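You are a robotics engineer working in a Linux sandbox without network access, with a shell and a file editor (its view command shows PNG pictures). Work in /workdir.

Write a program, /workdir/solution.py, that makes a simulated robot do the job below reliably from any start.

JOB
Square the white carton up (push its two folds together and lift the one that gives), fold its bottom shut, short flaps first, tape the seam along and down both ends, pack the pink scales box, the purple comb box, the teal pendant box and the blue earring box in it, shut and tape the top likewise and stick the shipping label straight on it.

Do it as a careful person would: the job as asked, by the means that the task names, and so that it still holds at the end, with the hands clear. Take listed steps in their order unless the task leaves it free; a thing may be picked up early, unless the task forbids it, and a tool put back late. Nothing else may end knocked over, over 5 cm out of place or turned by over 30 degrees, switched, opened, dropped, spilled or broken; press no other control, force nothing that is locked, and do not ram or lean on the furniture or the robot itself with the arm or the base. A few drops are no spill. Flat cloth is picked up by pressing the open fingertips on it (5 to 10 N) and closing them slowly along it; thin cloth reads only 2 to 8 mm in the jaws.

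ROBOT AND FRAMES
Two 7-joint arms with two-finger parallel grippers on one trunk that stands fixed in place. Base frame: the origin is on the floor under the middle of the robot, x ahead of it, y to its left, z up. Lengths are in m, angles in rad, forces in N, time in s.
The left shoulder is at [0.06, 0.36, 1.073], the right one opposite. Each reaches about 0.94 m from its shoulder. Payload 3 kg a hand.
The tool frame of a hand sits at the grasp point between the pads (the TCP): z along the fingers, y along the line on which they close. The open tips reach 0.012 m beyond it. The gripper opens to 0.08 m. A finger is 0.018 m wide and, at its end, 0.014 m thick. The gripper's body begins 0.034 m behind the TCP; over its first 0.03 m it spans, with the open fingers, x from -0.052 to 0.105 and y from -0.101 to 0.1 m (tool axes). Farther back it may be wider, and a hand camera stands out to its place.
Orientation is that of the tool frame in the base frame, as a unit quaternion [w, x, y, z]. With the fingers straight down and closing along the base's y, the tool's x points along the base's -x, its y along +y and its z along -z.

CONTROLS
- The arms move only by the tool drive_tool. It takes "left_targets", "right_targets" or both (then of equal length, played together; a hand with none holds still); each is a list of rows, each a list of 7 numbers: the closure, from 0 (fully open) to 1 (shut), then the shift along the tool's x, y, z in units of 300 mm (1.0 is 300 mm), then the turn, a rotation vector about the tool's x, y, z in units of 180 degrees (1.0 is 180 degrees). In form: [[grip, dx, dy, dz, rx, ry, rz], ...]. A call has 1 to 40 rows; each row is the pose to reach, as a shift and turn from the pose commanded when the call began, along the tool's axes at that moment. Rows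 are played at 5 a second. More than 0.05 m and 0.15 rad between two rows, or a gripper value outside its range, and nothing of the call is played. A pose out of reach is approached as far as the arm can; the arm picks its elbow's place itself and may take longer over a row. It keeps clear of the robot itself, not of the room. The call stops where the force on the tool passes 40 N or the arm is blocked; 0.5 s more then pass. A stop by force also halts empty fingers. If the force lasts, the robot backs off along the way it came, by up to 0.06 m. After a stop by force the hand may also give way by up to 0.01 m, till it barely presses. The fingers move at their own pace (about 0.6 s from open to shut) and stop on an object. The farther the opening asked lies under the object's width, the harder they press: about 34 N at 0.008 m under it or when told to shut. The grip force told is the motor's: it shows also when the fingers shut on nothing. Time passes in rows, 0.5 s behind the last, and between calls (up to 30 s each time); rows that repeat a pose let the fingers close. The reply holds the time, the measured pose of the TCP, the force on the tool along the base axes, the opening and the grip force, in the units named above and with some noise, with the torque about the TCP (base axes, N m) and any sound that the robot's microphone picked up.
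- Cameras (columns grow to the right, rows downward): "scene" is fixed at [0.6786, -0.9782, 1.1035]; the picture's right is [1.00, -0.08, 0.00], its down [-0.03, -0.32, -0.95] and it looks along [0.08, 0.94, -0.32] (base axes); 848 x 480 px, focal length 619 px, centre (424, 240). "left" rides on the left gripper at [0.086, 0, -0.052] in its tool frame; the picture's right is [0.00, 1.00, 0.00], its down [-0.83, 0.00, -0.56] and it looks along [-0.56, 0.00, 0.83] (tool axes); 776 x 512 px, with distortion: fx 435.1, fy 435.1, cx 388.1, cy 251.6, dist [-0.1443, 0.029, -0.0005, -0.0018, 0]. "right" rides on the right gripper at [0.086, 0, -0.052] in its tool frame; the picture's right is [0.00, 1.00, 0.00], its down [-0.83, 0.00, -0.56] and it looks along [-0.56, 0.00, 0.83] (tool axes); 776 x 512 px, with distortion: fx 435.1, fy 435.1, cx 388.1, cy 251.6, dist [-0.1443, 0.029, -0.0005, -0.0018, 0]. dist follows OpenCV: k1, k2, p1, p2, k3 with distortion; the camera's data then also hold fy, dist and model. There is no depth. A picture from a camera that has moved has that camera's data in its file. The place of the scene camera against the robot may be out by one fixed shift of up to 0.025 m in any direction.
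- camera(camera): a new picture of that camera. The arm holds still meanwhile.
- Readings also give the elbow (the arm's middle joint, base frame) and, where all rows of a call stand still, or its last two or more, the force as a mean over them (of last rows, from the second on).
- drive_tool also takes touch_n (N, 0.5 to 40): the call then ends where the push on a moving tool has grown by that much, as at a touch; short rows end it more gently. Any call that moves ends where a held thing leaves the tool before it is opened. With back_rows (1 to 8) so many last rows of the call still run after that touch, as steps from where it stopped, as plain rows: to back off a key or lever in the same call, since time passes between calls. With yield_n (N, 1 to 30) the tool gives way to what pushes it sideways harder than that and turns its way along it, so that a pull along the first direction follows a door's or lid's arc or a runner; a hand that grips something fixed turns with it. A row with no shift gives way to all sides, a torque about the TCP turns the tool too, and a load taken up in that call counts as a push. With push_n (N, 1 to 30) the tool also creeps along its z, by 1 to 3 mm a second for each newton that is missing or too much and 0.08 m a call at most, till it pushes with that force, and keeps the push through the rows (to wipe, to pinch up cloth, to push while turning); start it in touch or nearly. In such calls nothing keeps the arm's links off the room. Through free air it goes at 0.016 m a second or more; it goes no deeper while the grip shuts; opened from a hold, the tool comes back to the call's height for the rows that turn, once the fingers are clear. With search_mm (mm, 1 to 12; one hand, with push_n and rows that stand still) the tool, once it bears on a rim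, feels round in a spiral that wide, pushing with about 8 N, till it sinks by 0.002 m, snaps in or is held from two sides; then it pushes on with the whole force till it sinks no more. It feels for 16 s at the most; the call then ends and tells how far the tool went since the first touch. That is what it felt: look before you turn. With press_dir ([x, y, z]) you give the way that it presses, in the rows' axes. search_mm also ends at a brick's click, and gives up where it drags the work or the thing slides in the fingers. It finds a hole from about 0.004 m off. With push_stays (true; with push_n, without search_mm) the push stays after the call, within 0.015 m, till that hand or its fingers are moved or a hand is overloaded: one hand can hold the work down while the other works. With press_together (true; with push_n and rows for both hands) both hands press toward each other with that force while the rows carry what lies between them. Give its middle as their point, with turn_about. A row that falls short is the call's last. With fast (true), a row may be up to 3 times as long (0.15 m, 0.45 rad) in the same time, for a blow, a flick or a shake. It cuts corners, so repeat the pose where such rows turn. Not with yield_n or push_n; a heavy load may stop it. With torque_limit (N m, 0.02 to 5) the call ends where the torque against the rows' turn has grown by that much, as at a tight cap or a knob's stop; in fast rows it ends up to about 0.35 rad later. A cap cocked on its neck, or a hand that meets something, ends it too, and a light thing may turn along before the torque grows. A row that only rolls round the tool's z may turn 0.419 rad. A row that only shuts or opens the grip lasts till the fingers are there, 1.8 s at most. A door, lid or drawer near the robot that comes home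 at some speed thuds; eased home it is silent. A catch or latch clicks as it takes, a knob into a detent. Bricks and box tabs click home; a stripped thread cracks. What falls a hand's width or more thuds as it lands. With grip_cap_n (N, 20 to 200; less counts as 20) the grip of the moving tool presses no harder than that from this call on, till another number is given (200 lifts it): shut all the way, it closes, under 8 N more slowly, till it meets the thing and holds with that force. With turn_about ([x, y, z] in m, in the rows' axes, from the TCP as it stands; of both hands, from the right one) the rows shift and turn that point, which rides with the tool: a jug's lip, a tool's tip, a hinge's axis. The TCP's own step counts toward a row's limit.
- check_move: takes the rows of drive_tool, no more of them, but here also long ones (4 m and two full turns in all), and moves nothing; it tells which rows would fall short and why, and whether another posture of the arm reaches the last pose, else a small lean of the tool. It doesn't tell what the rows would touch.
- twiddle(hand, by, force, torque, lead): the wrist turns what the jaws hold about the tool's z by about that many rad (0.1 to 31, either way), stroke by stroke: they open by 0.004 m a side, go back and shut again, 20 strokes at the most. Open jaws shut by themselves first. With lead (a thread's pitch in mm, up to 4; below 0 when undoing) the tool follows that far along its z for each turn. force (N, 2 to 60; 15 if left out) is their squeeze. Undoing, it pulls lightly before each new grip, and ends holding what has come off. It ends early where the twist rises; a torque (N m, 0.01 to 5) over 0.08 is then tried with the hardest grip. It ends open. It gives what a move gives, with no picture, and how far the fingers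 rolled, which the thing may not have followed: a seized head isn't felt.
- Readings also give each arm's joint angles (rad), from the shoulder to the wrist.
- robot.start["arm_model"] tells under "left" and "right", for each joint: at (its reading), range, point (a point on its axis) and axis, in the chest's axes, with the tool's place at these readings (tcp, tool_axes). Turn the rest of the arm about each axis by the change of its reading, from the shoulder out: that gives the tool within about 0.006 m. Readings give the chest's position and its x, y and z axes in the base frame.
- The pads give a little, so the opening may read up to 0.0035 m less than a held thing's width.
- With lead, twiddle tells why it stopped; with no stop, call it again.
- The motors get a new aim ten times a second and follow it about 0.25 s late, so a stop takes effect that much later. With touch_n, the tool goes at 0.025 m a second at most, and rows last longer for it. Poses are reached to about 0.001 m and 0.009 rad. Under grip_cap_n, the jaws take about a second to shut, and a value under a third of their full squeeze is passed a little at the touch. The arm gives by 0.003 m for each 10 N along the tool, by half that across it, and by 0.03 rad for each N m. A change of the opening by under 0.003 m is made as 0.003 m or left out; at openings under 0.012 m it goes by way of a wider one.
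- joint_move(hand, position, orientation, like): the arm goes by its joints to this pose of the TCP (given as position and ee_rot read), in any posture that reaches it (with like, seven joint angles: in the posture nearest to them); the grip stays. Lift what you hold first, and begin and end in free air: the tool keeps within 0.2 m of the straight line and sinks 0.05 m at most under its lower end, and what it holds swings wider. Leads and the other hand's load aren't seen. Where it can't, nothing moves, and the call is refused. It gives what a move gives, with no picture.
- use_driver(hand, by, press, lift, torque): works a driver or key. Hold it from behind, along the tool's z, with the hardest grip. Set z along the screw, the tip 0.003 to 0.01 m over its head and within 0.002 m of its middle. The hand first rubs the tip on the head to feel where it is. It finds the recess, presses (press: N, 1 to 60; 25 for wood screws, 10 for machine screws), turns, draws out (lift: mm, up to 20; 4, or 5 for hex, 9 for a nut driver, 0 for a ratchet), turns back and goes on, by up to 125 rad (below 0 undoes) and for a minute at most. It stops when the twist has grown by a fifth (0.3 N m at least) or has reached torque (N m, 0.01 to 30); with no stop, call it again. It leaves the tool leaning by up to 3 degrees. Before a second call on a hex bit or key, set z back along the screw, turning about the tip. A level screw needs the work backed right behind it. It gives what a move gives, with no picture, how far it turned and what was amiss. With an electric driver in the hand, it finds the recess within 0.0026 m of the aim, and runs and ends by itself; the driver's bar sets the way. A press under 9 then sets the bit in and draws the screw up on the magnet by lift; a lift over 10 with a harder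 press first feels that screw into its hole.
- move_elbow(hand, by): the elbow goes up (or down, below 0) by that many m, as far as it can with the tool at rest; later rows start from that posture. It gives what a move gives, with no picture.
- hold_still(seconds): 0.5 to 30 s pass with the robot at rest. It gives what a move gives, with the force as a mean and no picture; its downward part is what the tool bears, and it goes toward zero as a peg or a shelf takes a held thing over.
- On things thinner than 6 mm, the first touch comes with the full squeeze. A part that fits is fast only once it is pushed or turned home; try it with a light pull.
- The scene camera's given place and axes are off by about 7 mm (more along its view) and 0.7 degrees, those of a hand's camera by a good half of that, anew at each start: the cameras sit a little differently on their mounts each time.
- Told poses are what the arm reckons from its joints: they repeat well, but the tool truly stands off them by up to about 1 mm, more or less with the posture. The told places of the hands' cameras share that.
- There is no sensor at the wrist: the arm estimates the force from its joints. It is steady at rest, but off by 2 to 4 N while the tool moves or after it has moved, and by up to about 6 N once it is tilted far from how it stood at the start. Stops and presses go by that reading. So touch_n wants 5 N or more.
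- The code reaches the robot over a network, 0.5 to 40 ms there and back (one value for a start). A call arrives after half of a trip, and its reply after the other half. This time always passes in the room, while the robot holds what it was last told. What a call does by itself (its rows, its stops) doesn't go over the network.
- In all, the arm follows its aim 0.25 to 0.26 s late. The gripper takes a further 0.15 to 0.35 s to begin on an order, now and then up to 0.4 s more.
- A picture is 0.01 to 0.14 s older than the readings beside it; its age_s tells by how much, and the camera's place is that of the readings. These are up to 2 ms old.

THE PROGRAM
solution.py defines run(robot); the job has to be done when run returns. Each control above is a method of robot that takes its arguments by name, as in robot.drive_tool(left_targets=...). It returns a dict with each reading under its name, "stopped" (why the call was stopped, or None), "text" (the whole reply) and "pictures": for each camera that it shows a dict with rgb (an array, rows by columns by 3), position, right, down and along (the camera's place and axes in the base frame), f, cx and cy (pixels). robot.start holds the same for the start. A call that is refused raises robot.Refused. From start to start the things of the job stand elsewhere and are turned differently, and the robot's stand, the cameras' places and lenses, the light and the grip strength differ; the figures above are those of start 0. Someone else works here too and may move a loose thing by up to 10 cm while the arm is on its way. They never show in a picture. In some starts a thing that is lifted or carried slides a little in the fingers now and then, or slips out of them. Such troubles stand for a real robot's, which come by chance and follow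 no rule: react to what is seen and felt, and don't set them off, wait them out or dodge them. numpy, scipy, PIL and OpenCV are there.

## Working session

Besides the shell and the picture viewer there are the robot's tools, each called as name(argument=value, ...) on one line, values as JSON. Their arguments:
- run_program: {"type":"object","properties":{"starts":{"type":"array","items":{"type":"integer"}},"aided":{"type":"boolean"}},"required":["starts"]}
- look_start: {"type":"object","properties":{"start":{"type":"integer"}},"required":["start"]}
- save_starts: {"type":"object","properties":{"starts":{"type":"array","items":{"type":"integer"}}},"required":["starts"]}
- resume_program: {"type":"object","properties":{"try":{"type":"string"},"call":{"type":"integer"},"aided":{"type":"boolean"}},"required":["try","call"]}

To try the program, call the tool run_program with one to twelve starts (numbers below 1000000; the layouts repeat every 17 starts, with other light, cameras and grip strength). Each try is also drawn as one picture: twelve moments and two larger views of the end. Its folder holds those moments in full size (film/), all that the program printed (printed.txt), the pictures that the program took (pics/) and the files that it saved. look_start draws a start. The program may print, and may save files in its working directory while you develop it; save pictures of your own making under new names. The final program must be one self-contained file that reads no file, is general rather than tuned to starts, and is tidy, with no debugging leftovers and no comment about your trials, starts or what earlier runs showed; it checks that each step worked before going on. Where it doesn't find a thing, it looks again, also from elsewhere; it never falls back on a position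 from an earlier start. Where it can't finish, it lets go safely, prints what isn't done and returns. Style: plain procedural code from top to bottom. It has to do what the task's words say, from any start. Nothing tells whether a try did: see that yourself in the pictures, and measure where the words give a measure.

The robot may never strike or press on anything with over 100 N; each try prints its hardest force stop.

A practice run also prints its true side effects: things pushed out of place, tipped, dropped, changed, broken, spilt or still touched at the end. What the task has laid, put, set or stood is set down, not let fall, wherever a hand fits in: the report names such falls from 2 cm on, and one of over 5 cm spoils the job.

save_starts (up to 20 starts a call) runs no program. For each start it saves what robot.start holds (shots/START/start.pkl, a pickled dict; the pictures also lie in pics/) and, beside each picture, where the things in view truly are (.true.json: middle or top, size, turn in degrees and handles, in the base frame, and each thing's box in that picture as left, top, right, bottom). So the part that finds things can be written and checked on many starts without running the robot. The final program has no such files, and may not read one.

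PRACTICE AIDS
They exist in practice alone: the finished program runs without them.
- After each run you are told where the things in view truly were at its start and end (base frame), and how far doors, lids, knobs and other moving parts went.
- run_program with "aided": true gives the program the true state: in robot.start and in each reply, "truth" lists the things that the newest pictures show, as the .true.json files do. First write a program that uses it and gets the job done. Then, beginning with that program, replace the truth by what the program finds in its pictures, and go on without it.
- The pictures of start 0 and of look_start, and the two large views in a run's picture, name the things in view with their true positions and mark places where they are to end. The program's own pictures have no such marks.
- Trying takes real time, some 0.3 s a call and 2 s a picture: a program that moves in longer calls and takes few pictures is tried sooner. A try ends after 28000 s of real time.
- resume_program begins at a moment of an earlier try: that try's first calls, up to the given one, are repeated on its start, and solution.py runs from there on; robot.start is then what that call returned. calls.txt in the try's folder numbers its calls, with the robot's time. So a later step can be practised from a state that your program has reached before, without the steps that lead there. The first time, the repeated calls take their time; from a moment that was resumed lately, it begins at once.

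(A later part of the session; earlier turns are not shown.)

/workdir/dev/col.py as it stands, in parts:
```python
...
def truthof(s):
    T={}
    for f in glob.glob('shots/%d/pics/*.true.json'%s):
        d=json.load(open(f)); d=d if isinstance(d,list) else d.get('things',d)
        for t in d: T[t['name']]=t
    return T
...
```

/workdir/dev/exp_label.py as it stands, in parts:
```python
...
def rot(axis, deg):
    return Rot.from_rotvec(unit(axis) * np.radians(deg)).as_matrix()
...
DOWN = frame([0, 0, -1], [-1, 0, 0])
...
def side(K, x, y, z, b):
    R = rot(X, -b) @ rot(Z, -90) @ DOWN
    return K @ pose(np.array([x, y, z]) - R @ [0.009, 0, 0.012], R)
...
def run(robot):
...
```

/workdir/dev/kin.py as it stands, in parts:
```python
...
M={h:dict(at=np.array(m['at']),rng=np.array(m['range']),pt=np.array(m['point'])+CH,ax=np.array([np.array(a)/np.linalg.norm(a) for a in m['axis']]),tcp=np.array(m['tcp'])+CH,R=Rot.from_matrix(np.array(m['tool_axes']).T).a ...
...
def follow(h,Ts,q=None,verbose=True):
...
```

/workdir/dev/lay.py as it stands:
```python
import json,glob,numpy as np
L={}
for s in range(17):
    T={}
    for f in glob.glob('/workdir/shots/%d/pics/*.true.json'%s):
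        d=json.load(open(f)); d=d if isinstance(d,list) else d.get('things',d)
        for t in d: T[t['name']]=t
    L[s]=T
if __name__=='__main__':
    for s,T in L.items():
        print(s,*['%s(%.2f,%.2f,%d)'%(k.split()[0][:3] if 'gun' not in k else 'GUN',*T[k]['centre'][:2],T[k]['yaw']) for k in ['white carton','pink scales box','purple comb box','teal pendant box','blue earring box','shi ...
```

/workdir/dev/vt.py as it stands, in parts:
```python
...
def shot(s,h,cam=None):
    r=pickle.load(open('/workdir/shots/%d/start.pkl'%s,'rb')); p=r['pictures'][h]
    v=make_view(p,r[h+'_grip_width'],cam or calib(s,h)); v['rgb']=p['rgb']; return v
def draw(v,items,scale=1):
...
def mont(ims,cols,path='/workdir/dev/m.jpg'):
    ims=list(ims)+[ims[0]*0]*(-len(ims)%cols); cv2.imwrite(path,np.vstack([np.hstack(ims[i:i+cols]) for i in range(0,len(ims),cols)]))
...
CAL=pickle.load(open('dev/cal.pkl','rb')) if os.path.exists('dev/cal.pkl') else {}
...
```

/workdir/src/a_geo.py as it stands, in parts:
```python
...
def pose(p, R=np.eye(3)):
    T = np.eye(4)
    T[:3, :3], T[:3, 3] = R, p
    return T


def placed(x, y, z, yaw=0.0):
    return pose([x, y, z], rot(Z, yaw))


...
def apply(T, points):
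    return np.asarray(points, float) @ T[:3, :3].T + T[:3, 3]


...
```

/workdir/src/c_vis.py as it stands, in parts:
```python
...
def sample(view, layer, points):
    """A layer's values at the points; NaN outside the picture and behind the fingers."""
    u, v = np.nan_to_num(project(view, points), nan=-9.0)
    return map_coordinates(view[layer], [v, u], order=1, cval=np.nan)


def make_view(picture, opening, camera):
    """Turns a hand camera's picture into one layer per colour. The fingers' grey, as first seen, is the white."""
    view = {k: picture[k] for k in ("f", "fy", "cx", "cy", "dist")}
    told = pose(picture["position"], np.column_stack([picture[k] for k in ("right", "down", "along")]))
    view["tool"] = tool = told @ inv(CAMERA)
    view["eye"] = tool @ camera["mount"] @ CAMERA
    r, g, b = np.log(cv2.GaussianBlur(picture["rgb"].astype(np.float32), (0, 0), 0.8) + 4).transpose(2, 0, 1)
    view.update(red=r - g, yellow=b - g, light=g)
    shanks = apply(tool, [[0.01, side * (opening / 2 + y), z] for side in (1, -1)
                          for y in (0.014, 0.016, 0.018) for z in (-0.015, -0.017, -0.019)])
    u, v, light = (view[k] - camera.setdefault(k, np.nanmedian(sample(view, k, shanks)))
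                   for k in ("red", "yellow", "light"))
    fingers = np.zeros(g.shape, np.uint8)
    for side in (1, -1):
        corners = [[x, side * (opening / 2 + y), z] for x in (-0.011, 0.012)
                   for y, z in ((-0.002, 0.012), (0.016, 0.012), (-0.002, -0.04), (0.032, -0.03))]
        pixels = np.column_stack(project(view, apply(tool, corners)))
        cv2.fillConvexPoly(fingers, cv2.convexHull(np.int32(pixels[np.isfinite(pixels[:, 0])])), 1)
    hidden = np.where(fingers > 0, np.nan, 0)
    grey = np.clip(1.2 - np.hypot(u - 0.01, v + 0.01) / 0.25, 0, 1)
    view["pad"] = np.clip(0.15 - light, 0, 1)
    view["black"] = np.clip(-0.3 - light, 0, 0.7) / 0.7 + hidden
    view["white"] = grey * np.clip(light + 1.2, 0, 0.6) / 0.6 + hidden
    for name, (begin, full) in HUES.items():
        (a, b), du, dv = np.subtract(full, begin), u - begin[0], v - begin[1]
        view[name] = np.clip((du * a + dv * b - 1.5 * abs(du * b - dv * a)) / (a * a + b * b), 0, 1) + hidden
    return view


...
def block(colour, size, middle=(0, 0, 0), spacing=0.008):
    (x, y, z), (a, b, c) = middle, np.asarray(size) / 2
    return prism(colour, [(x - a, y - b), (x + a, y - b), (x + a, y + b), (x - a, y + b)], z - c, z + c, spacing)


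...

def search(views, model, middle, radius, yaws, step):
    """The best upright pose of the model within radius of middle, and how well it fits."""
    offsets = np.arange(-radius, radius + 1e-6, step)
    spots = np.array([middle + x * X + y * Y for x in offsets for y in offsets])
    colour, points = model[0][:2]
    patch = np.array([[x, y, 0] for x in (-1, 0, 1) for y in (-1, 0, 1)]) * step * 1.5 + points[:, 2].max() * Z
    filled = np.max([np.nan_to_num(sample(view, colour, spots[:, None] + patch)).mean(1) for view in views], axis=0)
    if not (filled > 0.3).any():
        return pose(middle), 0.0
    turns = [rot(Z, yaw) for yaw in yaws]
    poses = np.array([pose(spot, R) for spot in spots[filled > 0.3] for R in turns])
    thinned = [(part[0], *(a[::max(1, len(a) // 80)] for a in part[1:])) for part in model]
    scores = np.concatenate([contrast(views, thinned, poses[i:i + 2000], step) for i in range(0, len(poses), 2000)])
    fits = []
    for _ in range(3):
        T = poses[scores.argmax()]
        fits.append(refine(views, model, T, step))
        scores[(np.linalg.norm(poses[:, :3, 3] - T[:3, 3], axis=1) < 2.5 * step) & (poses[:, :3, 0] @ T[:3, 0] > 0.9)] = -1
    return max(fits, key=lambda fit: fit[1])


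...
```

View /workdir/dev/m.jpg

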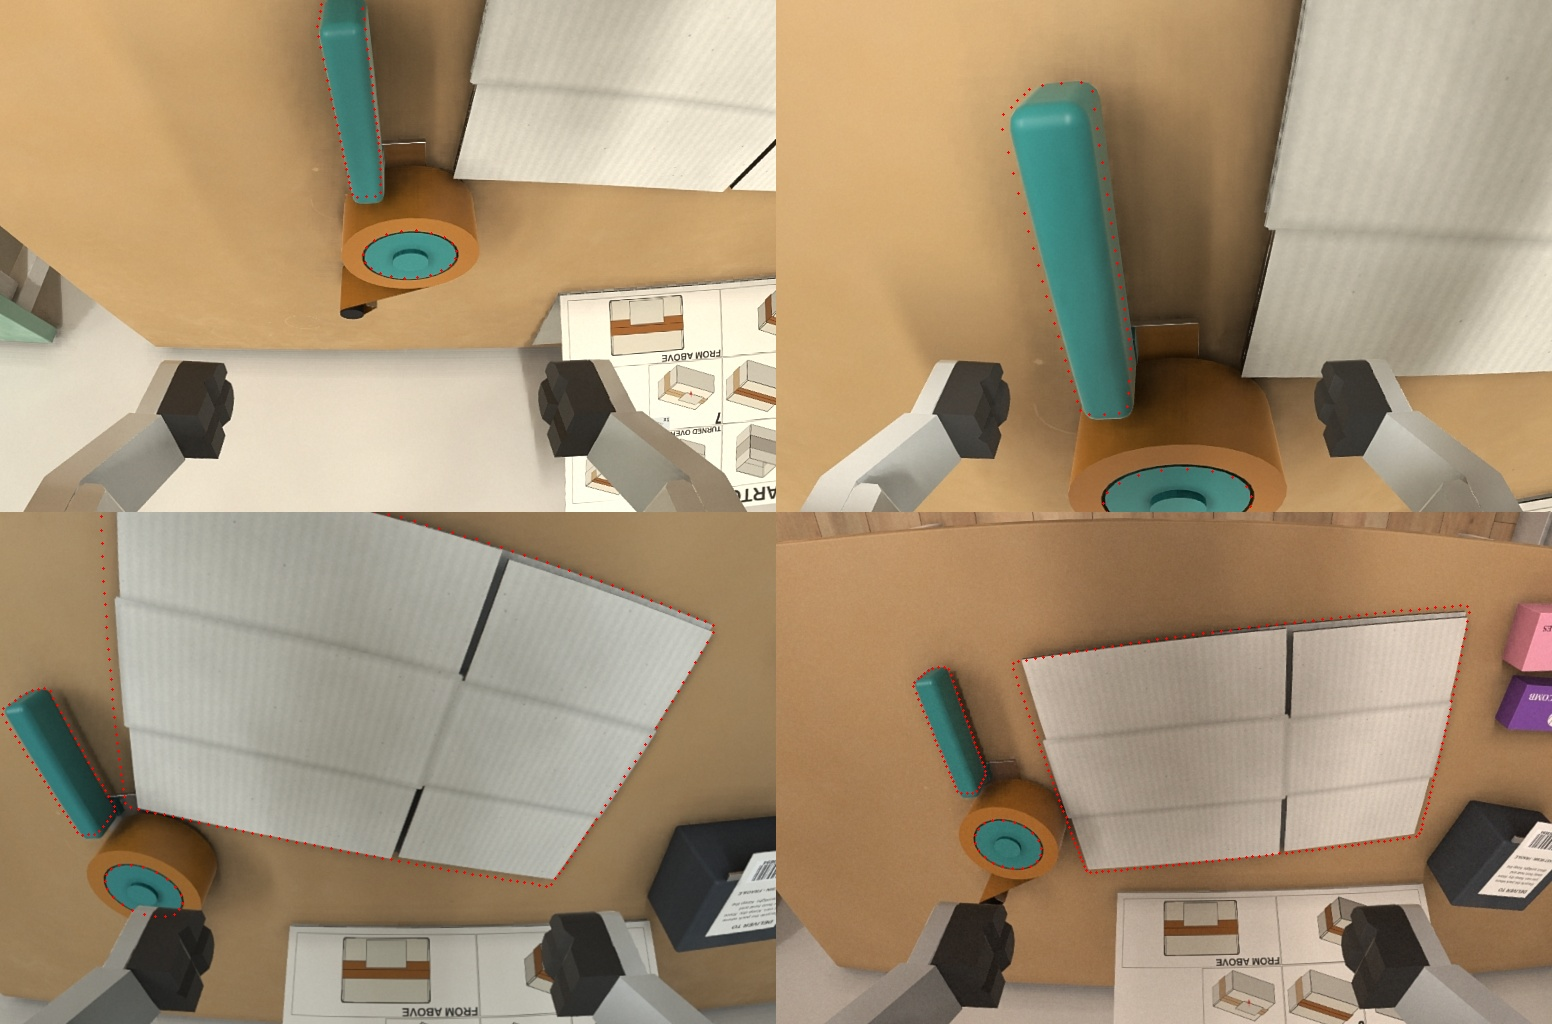

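```bash
cd /workdir/dev; cat > t.py <<'EOF'
from vt import *
print(CAL[14,'right'],CAL[14,'left'])
A=np.array([[c['mount'][:3,3]*1000][0].tolist()+[c['red'],c['yellow'],c['light']] for c in CAL.values()]); print(np.nanmean(A,0),np.nanstd(A,0))
def flat(p):
    p=p/1000; E=[]
    def line(a,b,out):
        a,b=np.array(a),np.array(b); n=round(np.linalg.norm(b-a)/.008)
        E.extend((a+(k+.5)/n*(b-a),out,Z) for k in range(n))
    for s in (1,-1):
        line([s*p[0],-.2,.0045],[s*p[0],.03,.0045],s*X); line([s*p[0],.04,.0045],[s*p[0],.2,0],s*X)
        line([s*.054,p[1],0],[s*.132,p[1],0],Y); line([s*.054,-p[2],.0045],[s*.132,-p[2],.0045],-Y)
    line([-.048,p[3],0],[.048,p[3],0],Y); line([-.048,-p[4],.0045],[.048,-p[4],.0045],-Y)
    E=np.array(E); return [('white',E[:,0],E[:,1],E[:,2])]
def con(v,m,T,reach):
    c,P,a,b=m[0]; d=sample(v,c,apply(T,P-reach*a))-sample(v,c,apply(T,P+reach*a)); return np.nansum(d)
D=[]
for s in range(37):
    if s==14: continue
    c=truthof(s)['white carton']; D.append((shot(s,'right'),placed(*c['centre'][:2],.749,c['yaw']+90)@pose([0,-.085,0])))
p=np.array([136,200,200,204,204.])
for it in range(2):
  D=[(v,T@placed(*(lambda q:(q[0]/1000,q[1]/1000,0,q[2]/4))(minimize(lambda q:-con(v,flat(p),T@placed(q[0]/1000,q[1]/1000,0,q[2]/4),.003),[0,0,0],method='Nelder-Mead',options=dict(initial_simplex=np.vstack([np.zeros(3),np.eye(3)*3]),xatol=.1,fatol=9)).x))) for v,T in D]
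  p=minimize(lambda q:-sum(con(v,flat(q),T,.002) for v,T in D),p,method='Nelder-Mead',options=dict(initial_simplex=p+np.vstack([np.zeros(5),np.eye(5)*2]),xatol=.1,fatol=9)).x; print(p)
E=np.array([(inv(placed(*truthof(s)['white carton']['centre'],truthof(s)['white carton']['yaw']+90))@T)[:2,3] for s,(v,T) in zip([s for s in range(37) if s!=14],D)]); print(E.mean(0),E.std(0))
mont([shot(14,'right')['rgb'][...,::-1],shot(14,'left')['rgb'][...,::-1]],2)
EOF
python3 t.py 2>&1 | grep -v Warn
```

```text
{'mount': array([[ 1.    , -0.    ,  0.    , -0.0024],
       [-0.    ,  1.    ,  0.001 , -0.0006],
       [ 0.    , -0.001 ,  1.    ,  0.01  ],
       [ 0.    ,  0.    ,  0.    ,  1.    ]]), 'red': np.float32(nan), 'yellow': np.float32(nan), 'light': np.float32(nan)} {'mount': array([[ 1.    , -0.    ,  0.    ,  0.0028],
       [ 0.    ,  1.    , -0.0047, -0.0003],
       [ 0.    ,  0.0047,  1.    ,  0.001 ],
       [ 0.    ,  0.    ,  0.    ,  1.    ]]), 'red': np.float32(-0.012639593), 'yellow': np.float32(-0.035418283), 'light': np.float32(4.8803644)}
[ 0.4181 -0.0899  0.4388  0.0169 -0.0402  5.0381] [2.69   2.1785 4.7921 0.0423 0.0458 0.1434]
[136.7832 201.9317 201.9819 204.9849 205.7065]
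[136.8898 202.3871 201.8758 205.3149 205.5583]
[-0.0029 -0.0851] [0.0023 0.0015]
```

View /workdir/dev/m.jpg

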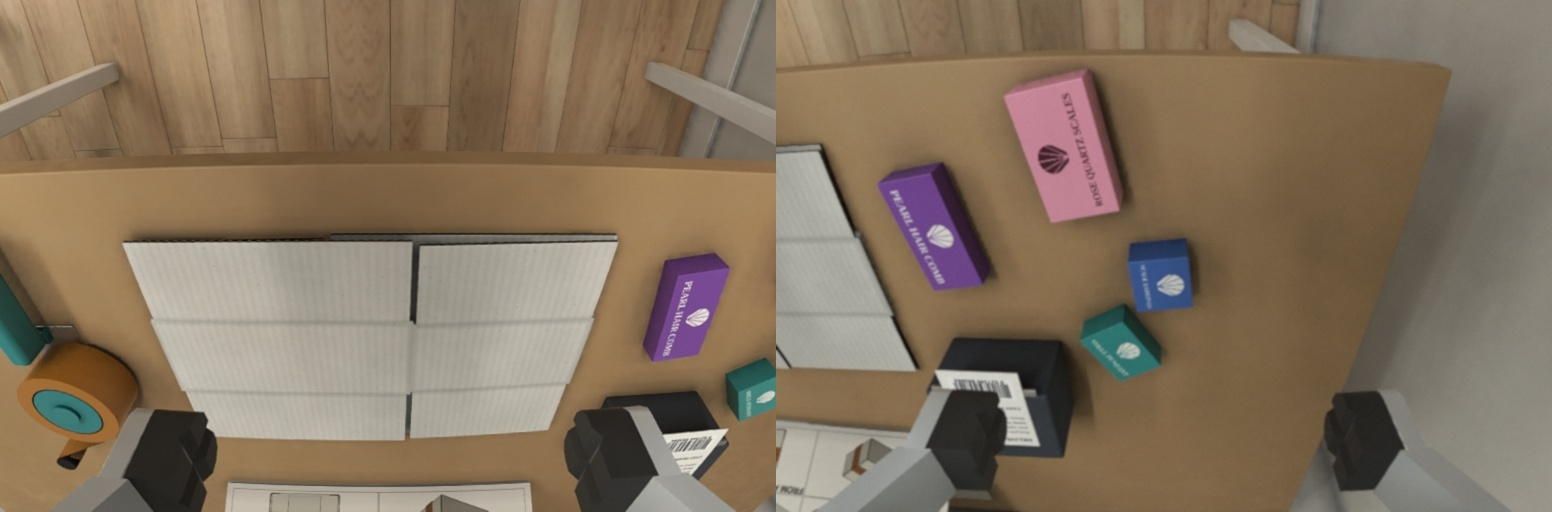

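```bash
cd /workdir/dev; cat > t.py <<'EOF'
from vt import *
import kin
def ok(h,T,q=None):
    out=kin.follow(h,T,q,verbose=False); return max(e for q,e in out),out[-1][0]
print(kin.M['left']['rng'])
for yaw in (-90,90,0):
  for z in (0.76,0.82,0.9,0.97):
    q=ok('left',[pose([0.6,0.1,0.97],rot(Z,yaw)@DOWN),pose([0.645,-0.1,z],rot(Z,yaw)@DOWN)])[1]; y=-0.1
    while True:
        e,q=ok('left',[pose([0.645,y-.005,z],rot(Z,yaw)@DOWN)],q)
        if e>1e-3: break
        y-=.005
    print(yaw,z,round(y,3),round(np.hypot(.585,.36-y),3),q.round(2))
EOF
python3 t.py; grep -a "\[" ../runs/037_start9/log.txt | grep -v "^ \|^[a-z{]" | head; cd ..; python3 dev/lay.py
```

```text
[[-2.8623  2.8623]
 [-1.7279  1.7279]
 [-2.8623  2.8623]
 [ 0.1047  3.0369]
 [-2.8623  2.8623]
 [-0.576   3.1241]
 [-3.6477  2.0769]]
-90 0.76 -0.185 0.8 [ 0.74  1.5   0.05  0.4  -0.05  1.24 -0.81]
-90 0.82 -0.195 0.806 [ 0.75  1.34  0.03  0.55 -0.03  1.26 -0.8 ]
-90 0.9 -0.195 0.806 [ 0.74  1.3   0.08  0.41 -0.08  1.43 -0.79]
-90 0.97 -0.185 0.8 [ 0.73  1.2   0.1   0.42 -0.09  1.52 -0.8 ]
90 0.76 -0.175 0.793 [ 1.09  1.61 -1.22  0.6   1.3   1.34  2.08]
90 0.82 -0.185 0.8 [ 1.12  1.57 -1.38  0.62  1.42  1.46  2.08]
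90 0.9 -0.185 0.8 [ 1.12  1.47 -1.43  0.62  1.4   1.57  2.08]
90 0.97 -0.18 0.796 [ 1.11  1.42 -1.57  0.59  1.49  1.69  2.08]
0 0.76 -0.185 0.8 [ 0.75  1.5   0.01  0.4  -0.01  1.24  0.76]
0 0.82 -0.195 0.806 [ 0.76  1.34 -0.    0.54  0.    1.26  0.76]
0 0.9 -0.195 0.806 [ 0.76  1.3   0.03  0.41 -0.03  1.43  0.77]
0 0.97 -0.185 0.8 [ 0.74  1.2   0.04  0.42 -0.04  1.52  0.76]
[0.433, 1.148, 0.841, 0.686, -0.75, 1.496, -0.641]
[0.407, 1.353, 0.787, 0.784, -0.826, 1.223, -0.6]
[1.016, 0.833, -0.538, 1.154, 0.408, 1.25, 2.073]
[0.983, 1.019, -0.457, 1.204, 0.457, 1.009, 2.046]
[0.742, 1.005, -0.017, 0.74, 0.016, 1.389, -0.84]
[0.737, 1.148, -0.003, 0.86, 0.003, 1.126, -0.836]
0 whi(0.72,-0.22,-93) pin(0.70,-0.01,-88) pur(0.78,0.02,-83) tea(0.61,0.01,-93) blu(0.68,0.17,101) shi(0.90,0.11,-62)
1 whi(0.72,-0.20,-86) pin(0.76,0.23,-58) pur(0.76,0.06,-134) tea(0.66,0.13,80) blu(0.90,0.21,-23) shi(0.90,0.03,-85)
2 whi(0.71,-0.20,-104) pin(0.79,0.20,79) pur(0.60,0.10,98) tea(0.62,0.26,-76) blu(0.69,0.16,74) shi(0.82,0.06,-85)
3 whi(0.70,-0.07,-77) pin(0.66,0.13,73) pur(0.78,0.17,-70) tea(0.65,0.26,-80) blu(0.85,0.35,-12) shi(0.89,0.13,-108)
4 whi(0.70,-0.07,-70) pin(0.74,0.23,157) pur(0.67,0.41,21) tea(0.62,0.28,9) blu(0.86,0.37,-175) shi(0.88,0.16,-95)
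5 whi(0.67,-0.08,-73) pin(0.61,0.12,-85) pur(0.73,0.16,64) tea(0.65,0.28,-78) blu(0.83,0.33,131) shi(0.88,0.14,-112)
6 whi(0.72,-0.16,-72) pin(0.59,0.13,-123) pur(0.71,0.10,-136) tea(0.58,0.25,39) blu(0.77,0.28,155) shi(0.85,0.10,-79)
7 whi(0.71,-0.14,-79) pin(0.65,0.14,-103) pur(0.77,0.08,-65) tea(0.75,0.35,76) blu(0.70,0.25,120) shi(0.88,0.09,-85)
8 whi(0.72,-0.18,-95) pin(0.65,0.15,-100) pur(0.62,0.03,15) tea(0.73,0.29,44) blu(0.77,0.16,-94) shi(0.75,0.04,-97)
9 whi(0.72,-0.07,-90) pin(0.59,0.12,176) pur(0.72,0.17,80) tea(0.59,0.36,-85) blu(0.72,0.35,147) shi(0.83,0.17,-90)
10 whi(0.72,-0.20,-94) pin(0.60,0.05,-87) pur(0.71,0.07,89) tea(0.66,0.18,-173) blu(0.76,0.23,73) shi(0.83,0.07,-90)
11 whi(0.71,-0.22,-78) pin(0.61,0.03,180) pur(0.76,0.02,102) tea(0.61,0.19,171) blu(0.72,0.17,167) shi(0.88,0.05,-106)
12 whi(0.69,-0.18,-94) pin(0.61,0.03,-99) pur(0.71,0.06,-99) tea(0.79,0.21,-6) blu(0.64,0.20,-99) shi(0.85,0.05,-98)
13 whi(0.72,-0.17,-90) pin(0.59,0.01,118) pur(0.75,0.04,99) tea(0.63,0.27,-136) blu(0.61,0.16,-46) shi(0.83,0.07,-90)
14 whi(0.72,-0.17,-90) pin(0.59,0.17,-169) pur(0.67,0.04,9) tea(0.80,0.19,31) blu(0.71,0.23,7) shi(0.83,0.07,-90)
15 whi(0.74,-0.17,-83) pin(0.60,0.04,-85) pur(0.68,0.07,-91) tea(0.60,0.25,89) blu(0.70,0.21,18) shi(0.84,0.08,-101)
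16 whi(0.71,-0.13,-75) pin(0.65,0.14,-4) pur(0.77,0.14,174) tea(0.65,0.25,67) blu(0.74,0.23,-98) shi(0.91,0.11,-121)
```

```bash
cd /workdir
cat > src/a_geo.py <<'EOF'
"""Squares a flat carton up, shuts and tapes its bottom, packs four boxes, shuts and tapes its top and labels it.

Lengths are in m and forces in N; angles are in degrees unless said otherwise. Poses are 4 x 4 matrices.
"""
import cv2
import numpy as np
from scipy.ndimage import map_coordinates
from scipy.optimize import minimize
from scipy.spatial.transform import Rotation

X, Y, Z = np.eye(3)
inv = np.linalg.inv
norm = np.linalg.norm


class Trouble(Exception):
    """A step did not go as it should."""


# ---------------------------------------------------------------- geometry

def unit(v):
    return np.asarray(v, float) / norm(v)


def rot(axis, degrees):
    return Rotation.from_rotvec(unit(axis) * np.radians(degrees)).as_matrix()


def pose(p, R=np.eye(3)):
    T = np.eye(4)
    T[:3, :3], T[:3, 3] = R, p
    return T


def placed(x, y, z, yaw=0.0):
    return pose([x, y, z], rot(Z, yaw))


def raised(T, height):
    return pose(height * Z) @ T


def at_height(T, height):
    return raised(T, height - T[2, 3])


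def yaw_of(T):
    return np.degrees(np.arctan2(T[1, 0], T[0, 0]))


def apply(T, points):
    return np.asarray(points, float) @ T[:3, :3].T + T[:3, 3]


def between(A, B, share):
    turn = Rotation.from_matrix(A[:3, :3].T @ B[:3, :3]).as_rotvec()
    return pose(A[:3, 3] + share * (B[:3, 3] - A[:3, 3]), A[:3, :3] @ Rotation.from_rotvec(share * turn).as_matrix())


def close(A, B, distance, angle):
    turn = Rotation.from_matrix(A[:3, :3].T @ B[:3, :3]).magnitude()
    return norm(A[:3, 3] - B[:3, 3]) < distance and np.degrees(turn) < angle


def axes(yaw=0.0, lean=0.0):
    """Tool axes: fingers down and camera toward the robot, turned by yaw, the fingers leant to the camera's side."""
    return rot(Z, yaw) @ rot(Y, 180 + lean)


def tips(point, R, spot=(0, 0, 0.012)):
    """The tool pose with axes R that puts a spot of the fingers (in tool axes) on a point."""
    return pose(np.asarray(point) - R @ spot, R)


def to_numbers(T):
    """A tool pose as place, tilt from straight down and yaw (rad). Straight lines in these never wind the wrist up."""
    tilt = np.cross(-Z, T[:3, 2])
    tilt *= np.arccos(np.clip(-T[2, 2], -1, 1)) / max(norm(tilt), 1e-9)
    yaw = np.radians(yaw_of(Rotation.from_rotvec(-tilt).as_matrix() @ T[:3, :3] @ axes()))
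    return np.r_[T[:3, 3], tilt[:2], (yaw + 3.6) % (2 * np.pi) - 3.6]


def to_pose(numbers):
    return pose(numbers[:3], Rotation.from_rotvec([*numbers[3:5], 0]).as_matrix() @ axes(np.degrees(numbers[5])))
EOF
cat > src/b_move.py <<'EOF'


# ---------------------------------------------------------------- moving

HANDS = ("left", "right")
SIDE = {"left": 1, "right": -1}
latest = {}  # the robot, and the newest of its readings
aims = {}  # the pose last asked of each hand
jaws = {}  # the opening last asked of each hand
sounds = []  # what the microphone has picked up


def ask(control, **arguments):
    try:
        latest.update(getattr(latest["robot"], control)(**arguments))
    except latest["robot"].Refused as refusal:
        raise Trouble(f"the robot refused a move: {refusal}") from None
    for line in latest["text"].splitlines():
        if line.startswith("heard"):
            sounds.extend(line.replace(",", " ").split()[1:])


def tool(hand):
    w, x, y, z = latest[hand + "_ee_rot"]
    return pose(latest[hand + "_position"], Rotation.from_quat([x, y, z, w]).as_matrix())


def force(hand):
    return np.array(latest[hand + "_contact_force"])


def width(hand):
    return latest[hand + "_grip_width"]


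def row(hand, T):
    change = inv(aims[hand]) @ T
    turn = Rotation.from_matrix(change[:3, :3]).as_rotvec()
    return np.r_[1 - jaws[hand] / 0.08, change[:3, 3] / 0.3, turn / np.pi].tolist()


def drive(paths, **options):
    """Plays one list of poses for each hand. Returns True if it ended at a touch that was asked for."""
    for first in range(0, max(map(len, paths.values())), 40):
        part = {hand: path[first:first + 40] for hand, path in paths.items()}
        ask("drive_tool", **{hand + "_targets": [row(hand, T) for T in path] for hand, path in part.items()}, **options)
        stop = latest["stopped"] or ("out of reach" in latest["text"] and "a pose is out of reach")
        for hand, path in part.items():
            aims[hand] = tool(hand) if stop else path[-1]
        if stop and "as much as was asked" in latest["text"]:
            return True
        if stop:
            raise Trouble(f"the arm stopped: {stop}")
    return False


def move(left=None, right=None, step=0.04, turn=0.13, rest=0, **options):
    """Takes the hands through a pose or a list of poses, by at most step (m) and turn (rad) a row."""
    goals = {hand: [to_numbers(T) for T in [aims[hand], *np.reshape(goal, (-1, 4, 4))]]
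             for hand, goal in zip(HANDS, (left, right)) if goal is not None}
    paths = {hand: [] for hand in goals}
    for k in range(1, max(map(len, goals.values()))):
        legs = {hand: (way[min(k, len(way)) - 1], way[min(k, len(way) - 1)]) for hand, way in goals.items()}
        rows = max(max(norm((b - a)[:3]) / step, (norm((b - a)[3:5]) + abs(b - a)[5]) / turn) for a, b in legs.values())
        for hand, (a, b) in legs.items():
            paths[hand] += [to_pose(q) for q in np.linspace(a, b, int(rows + 1.999) + (rows < 0.001))[1:]]
    return drive({hand: path + path[-1:] * rest for hand, path in paths.items()}, **options)


def move_both(pairs, **options):
    return move([pair[0] for pair in pairs], [pair[1] for pair in pairs], **options)


def grip(left=None, right=None, **options):
    openings = {hand: opening for hand, opening in zip(HANDS, (left, right)) if opening is not None}
    jaws.update(openings)
    drive({hand: [aims[hand]] for hand in openings}, **options)


def settle(hand):
    """In free air, takes out what the arm's aim has drifted by at stops."""
    goal = aims[hand]
    if not close(goal, tool(hand), 0.0012, 0.6):
        aims[hand] = tool(hand)
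        move(**{hand: goal}, rest=1)


def travel(hand, goal, height):
    """Takes a hand up to a height, across and down to a goal in free air."""
    up = at_height(aims[hand], max(height, aims[hand][2, 3]))
    move(**{hand: [up, at_height(goal, max(height, goal[2, 3])), goal]}, rest=1)
    settle(hand)


def reachable(hand, T):
    shoulder = latest["chest position"] + np.array([0.06, 0.36 * SIDE[hand], 0])
    return norm(apply(T, [0, 0, -0.21]) - shoulder) < 0.795
EOF
python3 - <<'EOF'
s=open('/workdir/src/c_vis.py').read()
a=s.index('    shanks = apply'); b=s.index('    fingers = np.zeros')
s=s[:a]+'''    greys = apply(tool, [[0.0096, side * (opening / 2 + y), z] for side in (1, -1)
                         for y in (0.0105, 0.0115, 0.0125) for z in (-0.003, 0, 0.003)])
    u, v, light = (view[k] - camera.setdefault(k, np.nanmedian(sample(view, k, greys)))
                   for k in ("red", "yellow", "light"))
'''+s[b:]
s=s.replace('''np.clip(0.15 - light, 0, 1)''','''np.clip(np.median(g) + 0.3 - g, 0, 1)''')
s=s.replace('np.linalg.norm','norm')
a=s.index('def search'); b=s.index('    thinned =')
s=s[:a]+'''def search(views, model, middle, radius, yaws, step):
    """The best upright pose of the model within radius of middle, and how well it fits."""
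    colour, points = model[0][:2]
    anchor = points.mean(0)
    offsets = np.arange(-radius, radius + 1e-6, step)
    spots = np.array([middle + x * X + y * Y + anchor[2] * Z for x in offsets for y in offsets])
    patch = np.array([[x, y, 0] for x in (-1, 0, 1) for y in (-1, 0, 1)]) * step * 1.5
    filled = np.max([np.nan_to_num(sample(view, colour, spots[:, None] + patch)).mean(1) for view in views], axis=0)
    if not (filled > 0.3).any():
        return pose(middle), 0.0
    turns = [rot(Z, yaw) for yaw in yaws]
    poses = np.array([pose(spot - R @ anchor, R) for spot in spots[filled > 0.3] for R in turns])
'''+s[b:]
s=s.replace('''        scores[(norm(poses[:, :3, 3] - T[:3, 3], axis=1) < 2.5 * step) & (poses[:, :3, 0] @ T[:3, 0] > 0.9)] = -1
''','''        scores[(norm(poses[:, :3, 3] - T[:3, 3], axis=1) < 2.5 * step) & (poses[:, :3, 0] @ T[:3, 0] > 0.9)] = -1
''')
open('/workdir/src/c_vis.py','w').write(s)
EOF
rm dev/cal.pkl; cd dev; cat > t.py <<'EOF'
from vt import *
B={'pink':('pink scales box',(.1,.055,.032)),'purple':('purple comb box',(.11,.05,.024)),'teal':('teal pendant box',(.07,.05,.028)),'blue':('blue earring box',(.055,.05,.03))}
LABEL=[block('white',(.114,.076,.0002)),block('black',(.118,.12,.07),(.026,0,-.04))]
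R=[];L=[];ims=[];C=[]
for s in range(37):
    T=truthof(s); V=[shot(s,h) for h in ('left','right')]; v=V[0]
    for c,(n,size) in B.items():
        if n not in T: continue
        P,sc=search([v],[block(c,size)],np.array([0.75,0.2,0.74+size[2]/2]),0.4,range(0,180,10),0.008)
        e=(P[:3,3]-T[n]['centre'])[:2]*1000; a=(yaw_of(P)-T[n]['yaw']+45)%90-45
        R.append([s,*e,a,sc])
    t=T['shipping label']; P,sc=search(V,LABEL,np.array([0.8,0.15,0.815]),0.25,range(-50,51,10),0.008)
    L.append([s,*((P[:3,3]-t['centre'])[:2]*1000),yaw_of(P)-t['yaw']-90,sc])
    if s in (0,8,16,3): ims.append(draw(v,[(LABEL,placed(*t['centre'],t['yaw']+90))],2)[424:,100:1100])
    c=T['white carton']; g=np.array([(a,b,0) for a in np.linspace(-.1,.1,9) for b in np.linspace(-.2,.1,9)]); g=apply(placed(*c['centre'][:2],.752,c['yaw']+90),g)
    C.append([np.nanmedian(sample(V[1],k,g))-CAL[s,'right'][k] for k in ('red','yellow','light')]+[np.nanmedian(sample(V[1],k,g*[1,1,0]+[0,0,.74]-np.c_[g[:,:2],0*g[:,0]]+[.68,-.62,0]))-CAL[s,'right'][k] for k in ('red','yellow','light')])
R=np.array(R); print(R[(np.abs(R[:,1:3]).max(1)>7)|(R[:,4]<.65)]); print(R.mean(0),R.std(0))
L=np.array(L); print(L[(np.abs(L[:,1:4]).max(1)>7)]); print(np.median(L,0),L.std(0),L[:,4].min())
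print(np.nanmean(C,0),np.nanstd(C,0),np.nanmin(C,0),np.nanmax(C,0))
mont(ims,2)
EOF
python3 t.py 2>&1 | grep -v Warn
```

```text
  C.append([np.nanmedian(sample(V[1],k,g))-CAL[s,'right'][k] for k in ('red','yellow','light')]+[np.nanmedian(sample(V[1],k,g*[1,1,0]+[0,0,.74]-np.c_[g[:,:2],0*g[:,0]]+[.68,-.62,0]))-CAL[s,'right'][k] for k in ('red','yellow','light')])
[[13.     -2.3656  0.4718  1.3843  0.6457]
 [19.      8.4586 -3.1893 -1.086   0.9991]
 [19.      8.0557 -3.4593 -1.5087  0.9765]]
[18.      0.137  -0.2069  0.5728  0.9022] [10.6771  2.022   2.128   2.1468  0.1029]
[[  1.       9.6415   6.406    0.8629   0.3086]
 [  9.       7.8062  -1.156   -1.3273   0.5279]
 [ 11.       8.3662  -0.405   -0.0575   0.2728]
 [ 12.       9.4106   0.1848  -0.7737   0.4068]
 [ 17.       7.9904   2.0712  -4.8401   0.4481]
 [ 18.       7.9633   4.0903   0.2076   0.2356]
 [ 19.      17.7642   4.5221   6.1453   0.3099]
 [ 34.       7.8095   2.2717   1.3285   0.4753]
 [ 35.       8.5204  41.2945 -53.5525   0.1535]]
[18.      2.4726  1.0191 -0.0575  0.4462] [10.6771  5.1444  6.8856  8.9794  0.1022] 0.15351908487040303
[-0.0004 -0.014   0.1566 -0.0749 -0.2083 -0.309 ] [0.0073 0.0089 0.0669 0.3553 0.0992 0.3997] [-0.0134 -0.0327  0.0594 -0.6973 -0.3213 -1.4788] [ 0.0168  0.0027  0.3446  0.1902 -0.0394  0.1122]
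```

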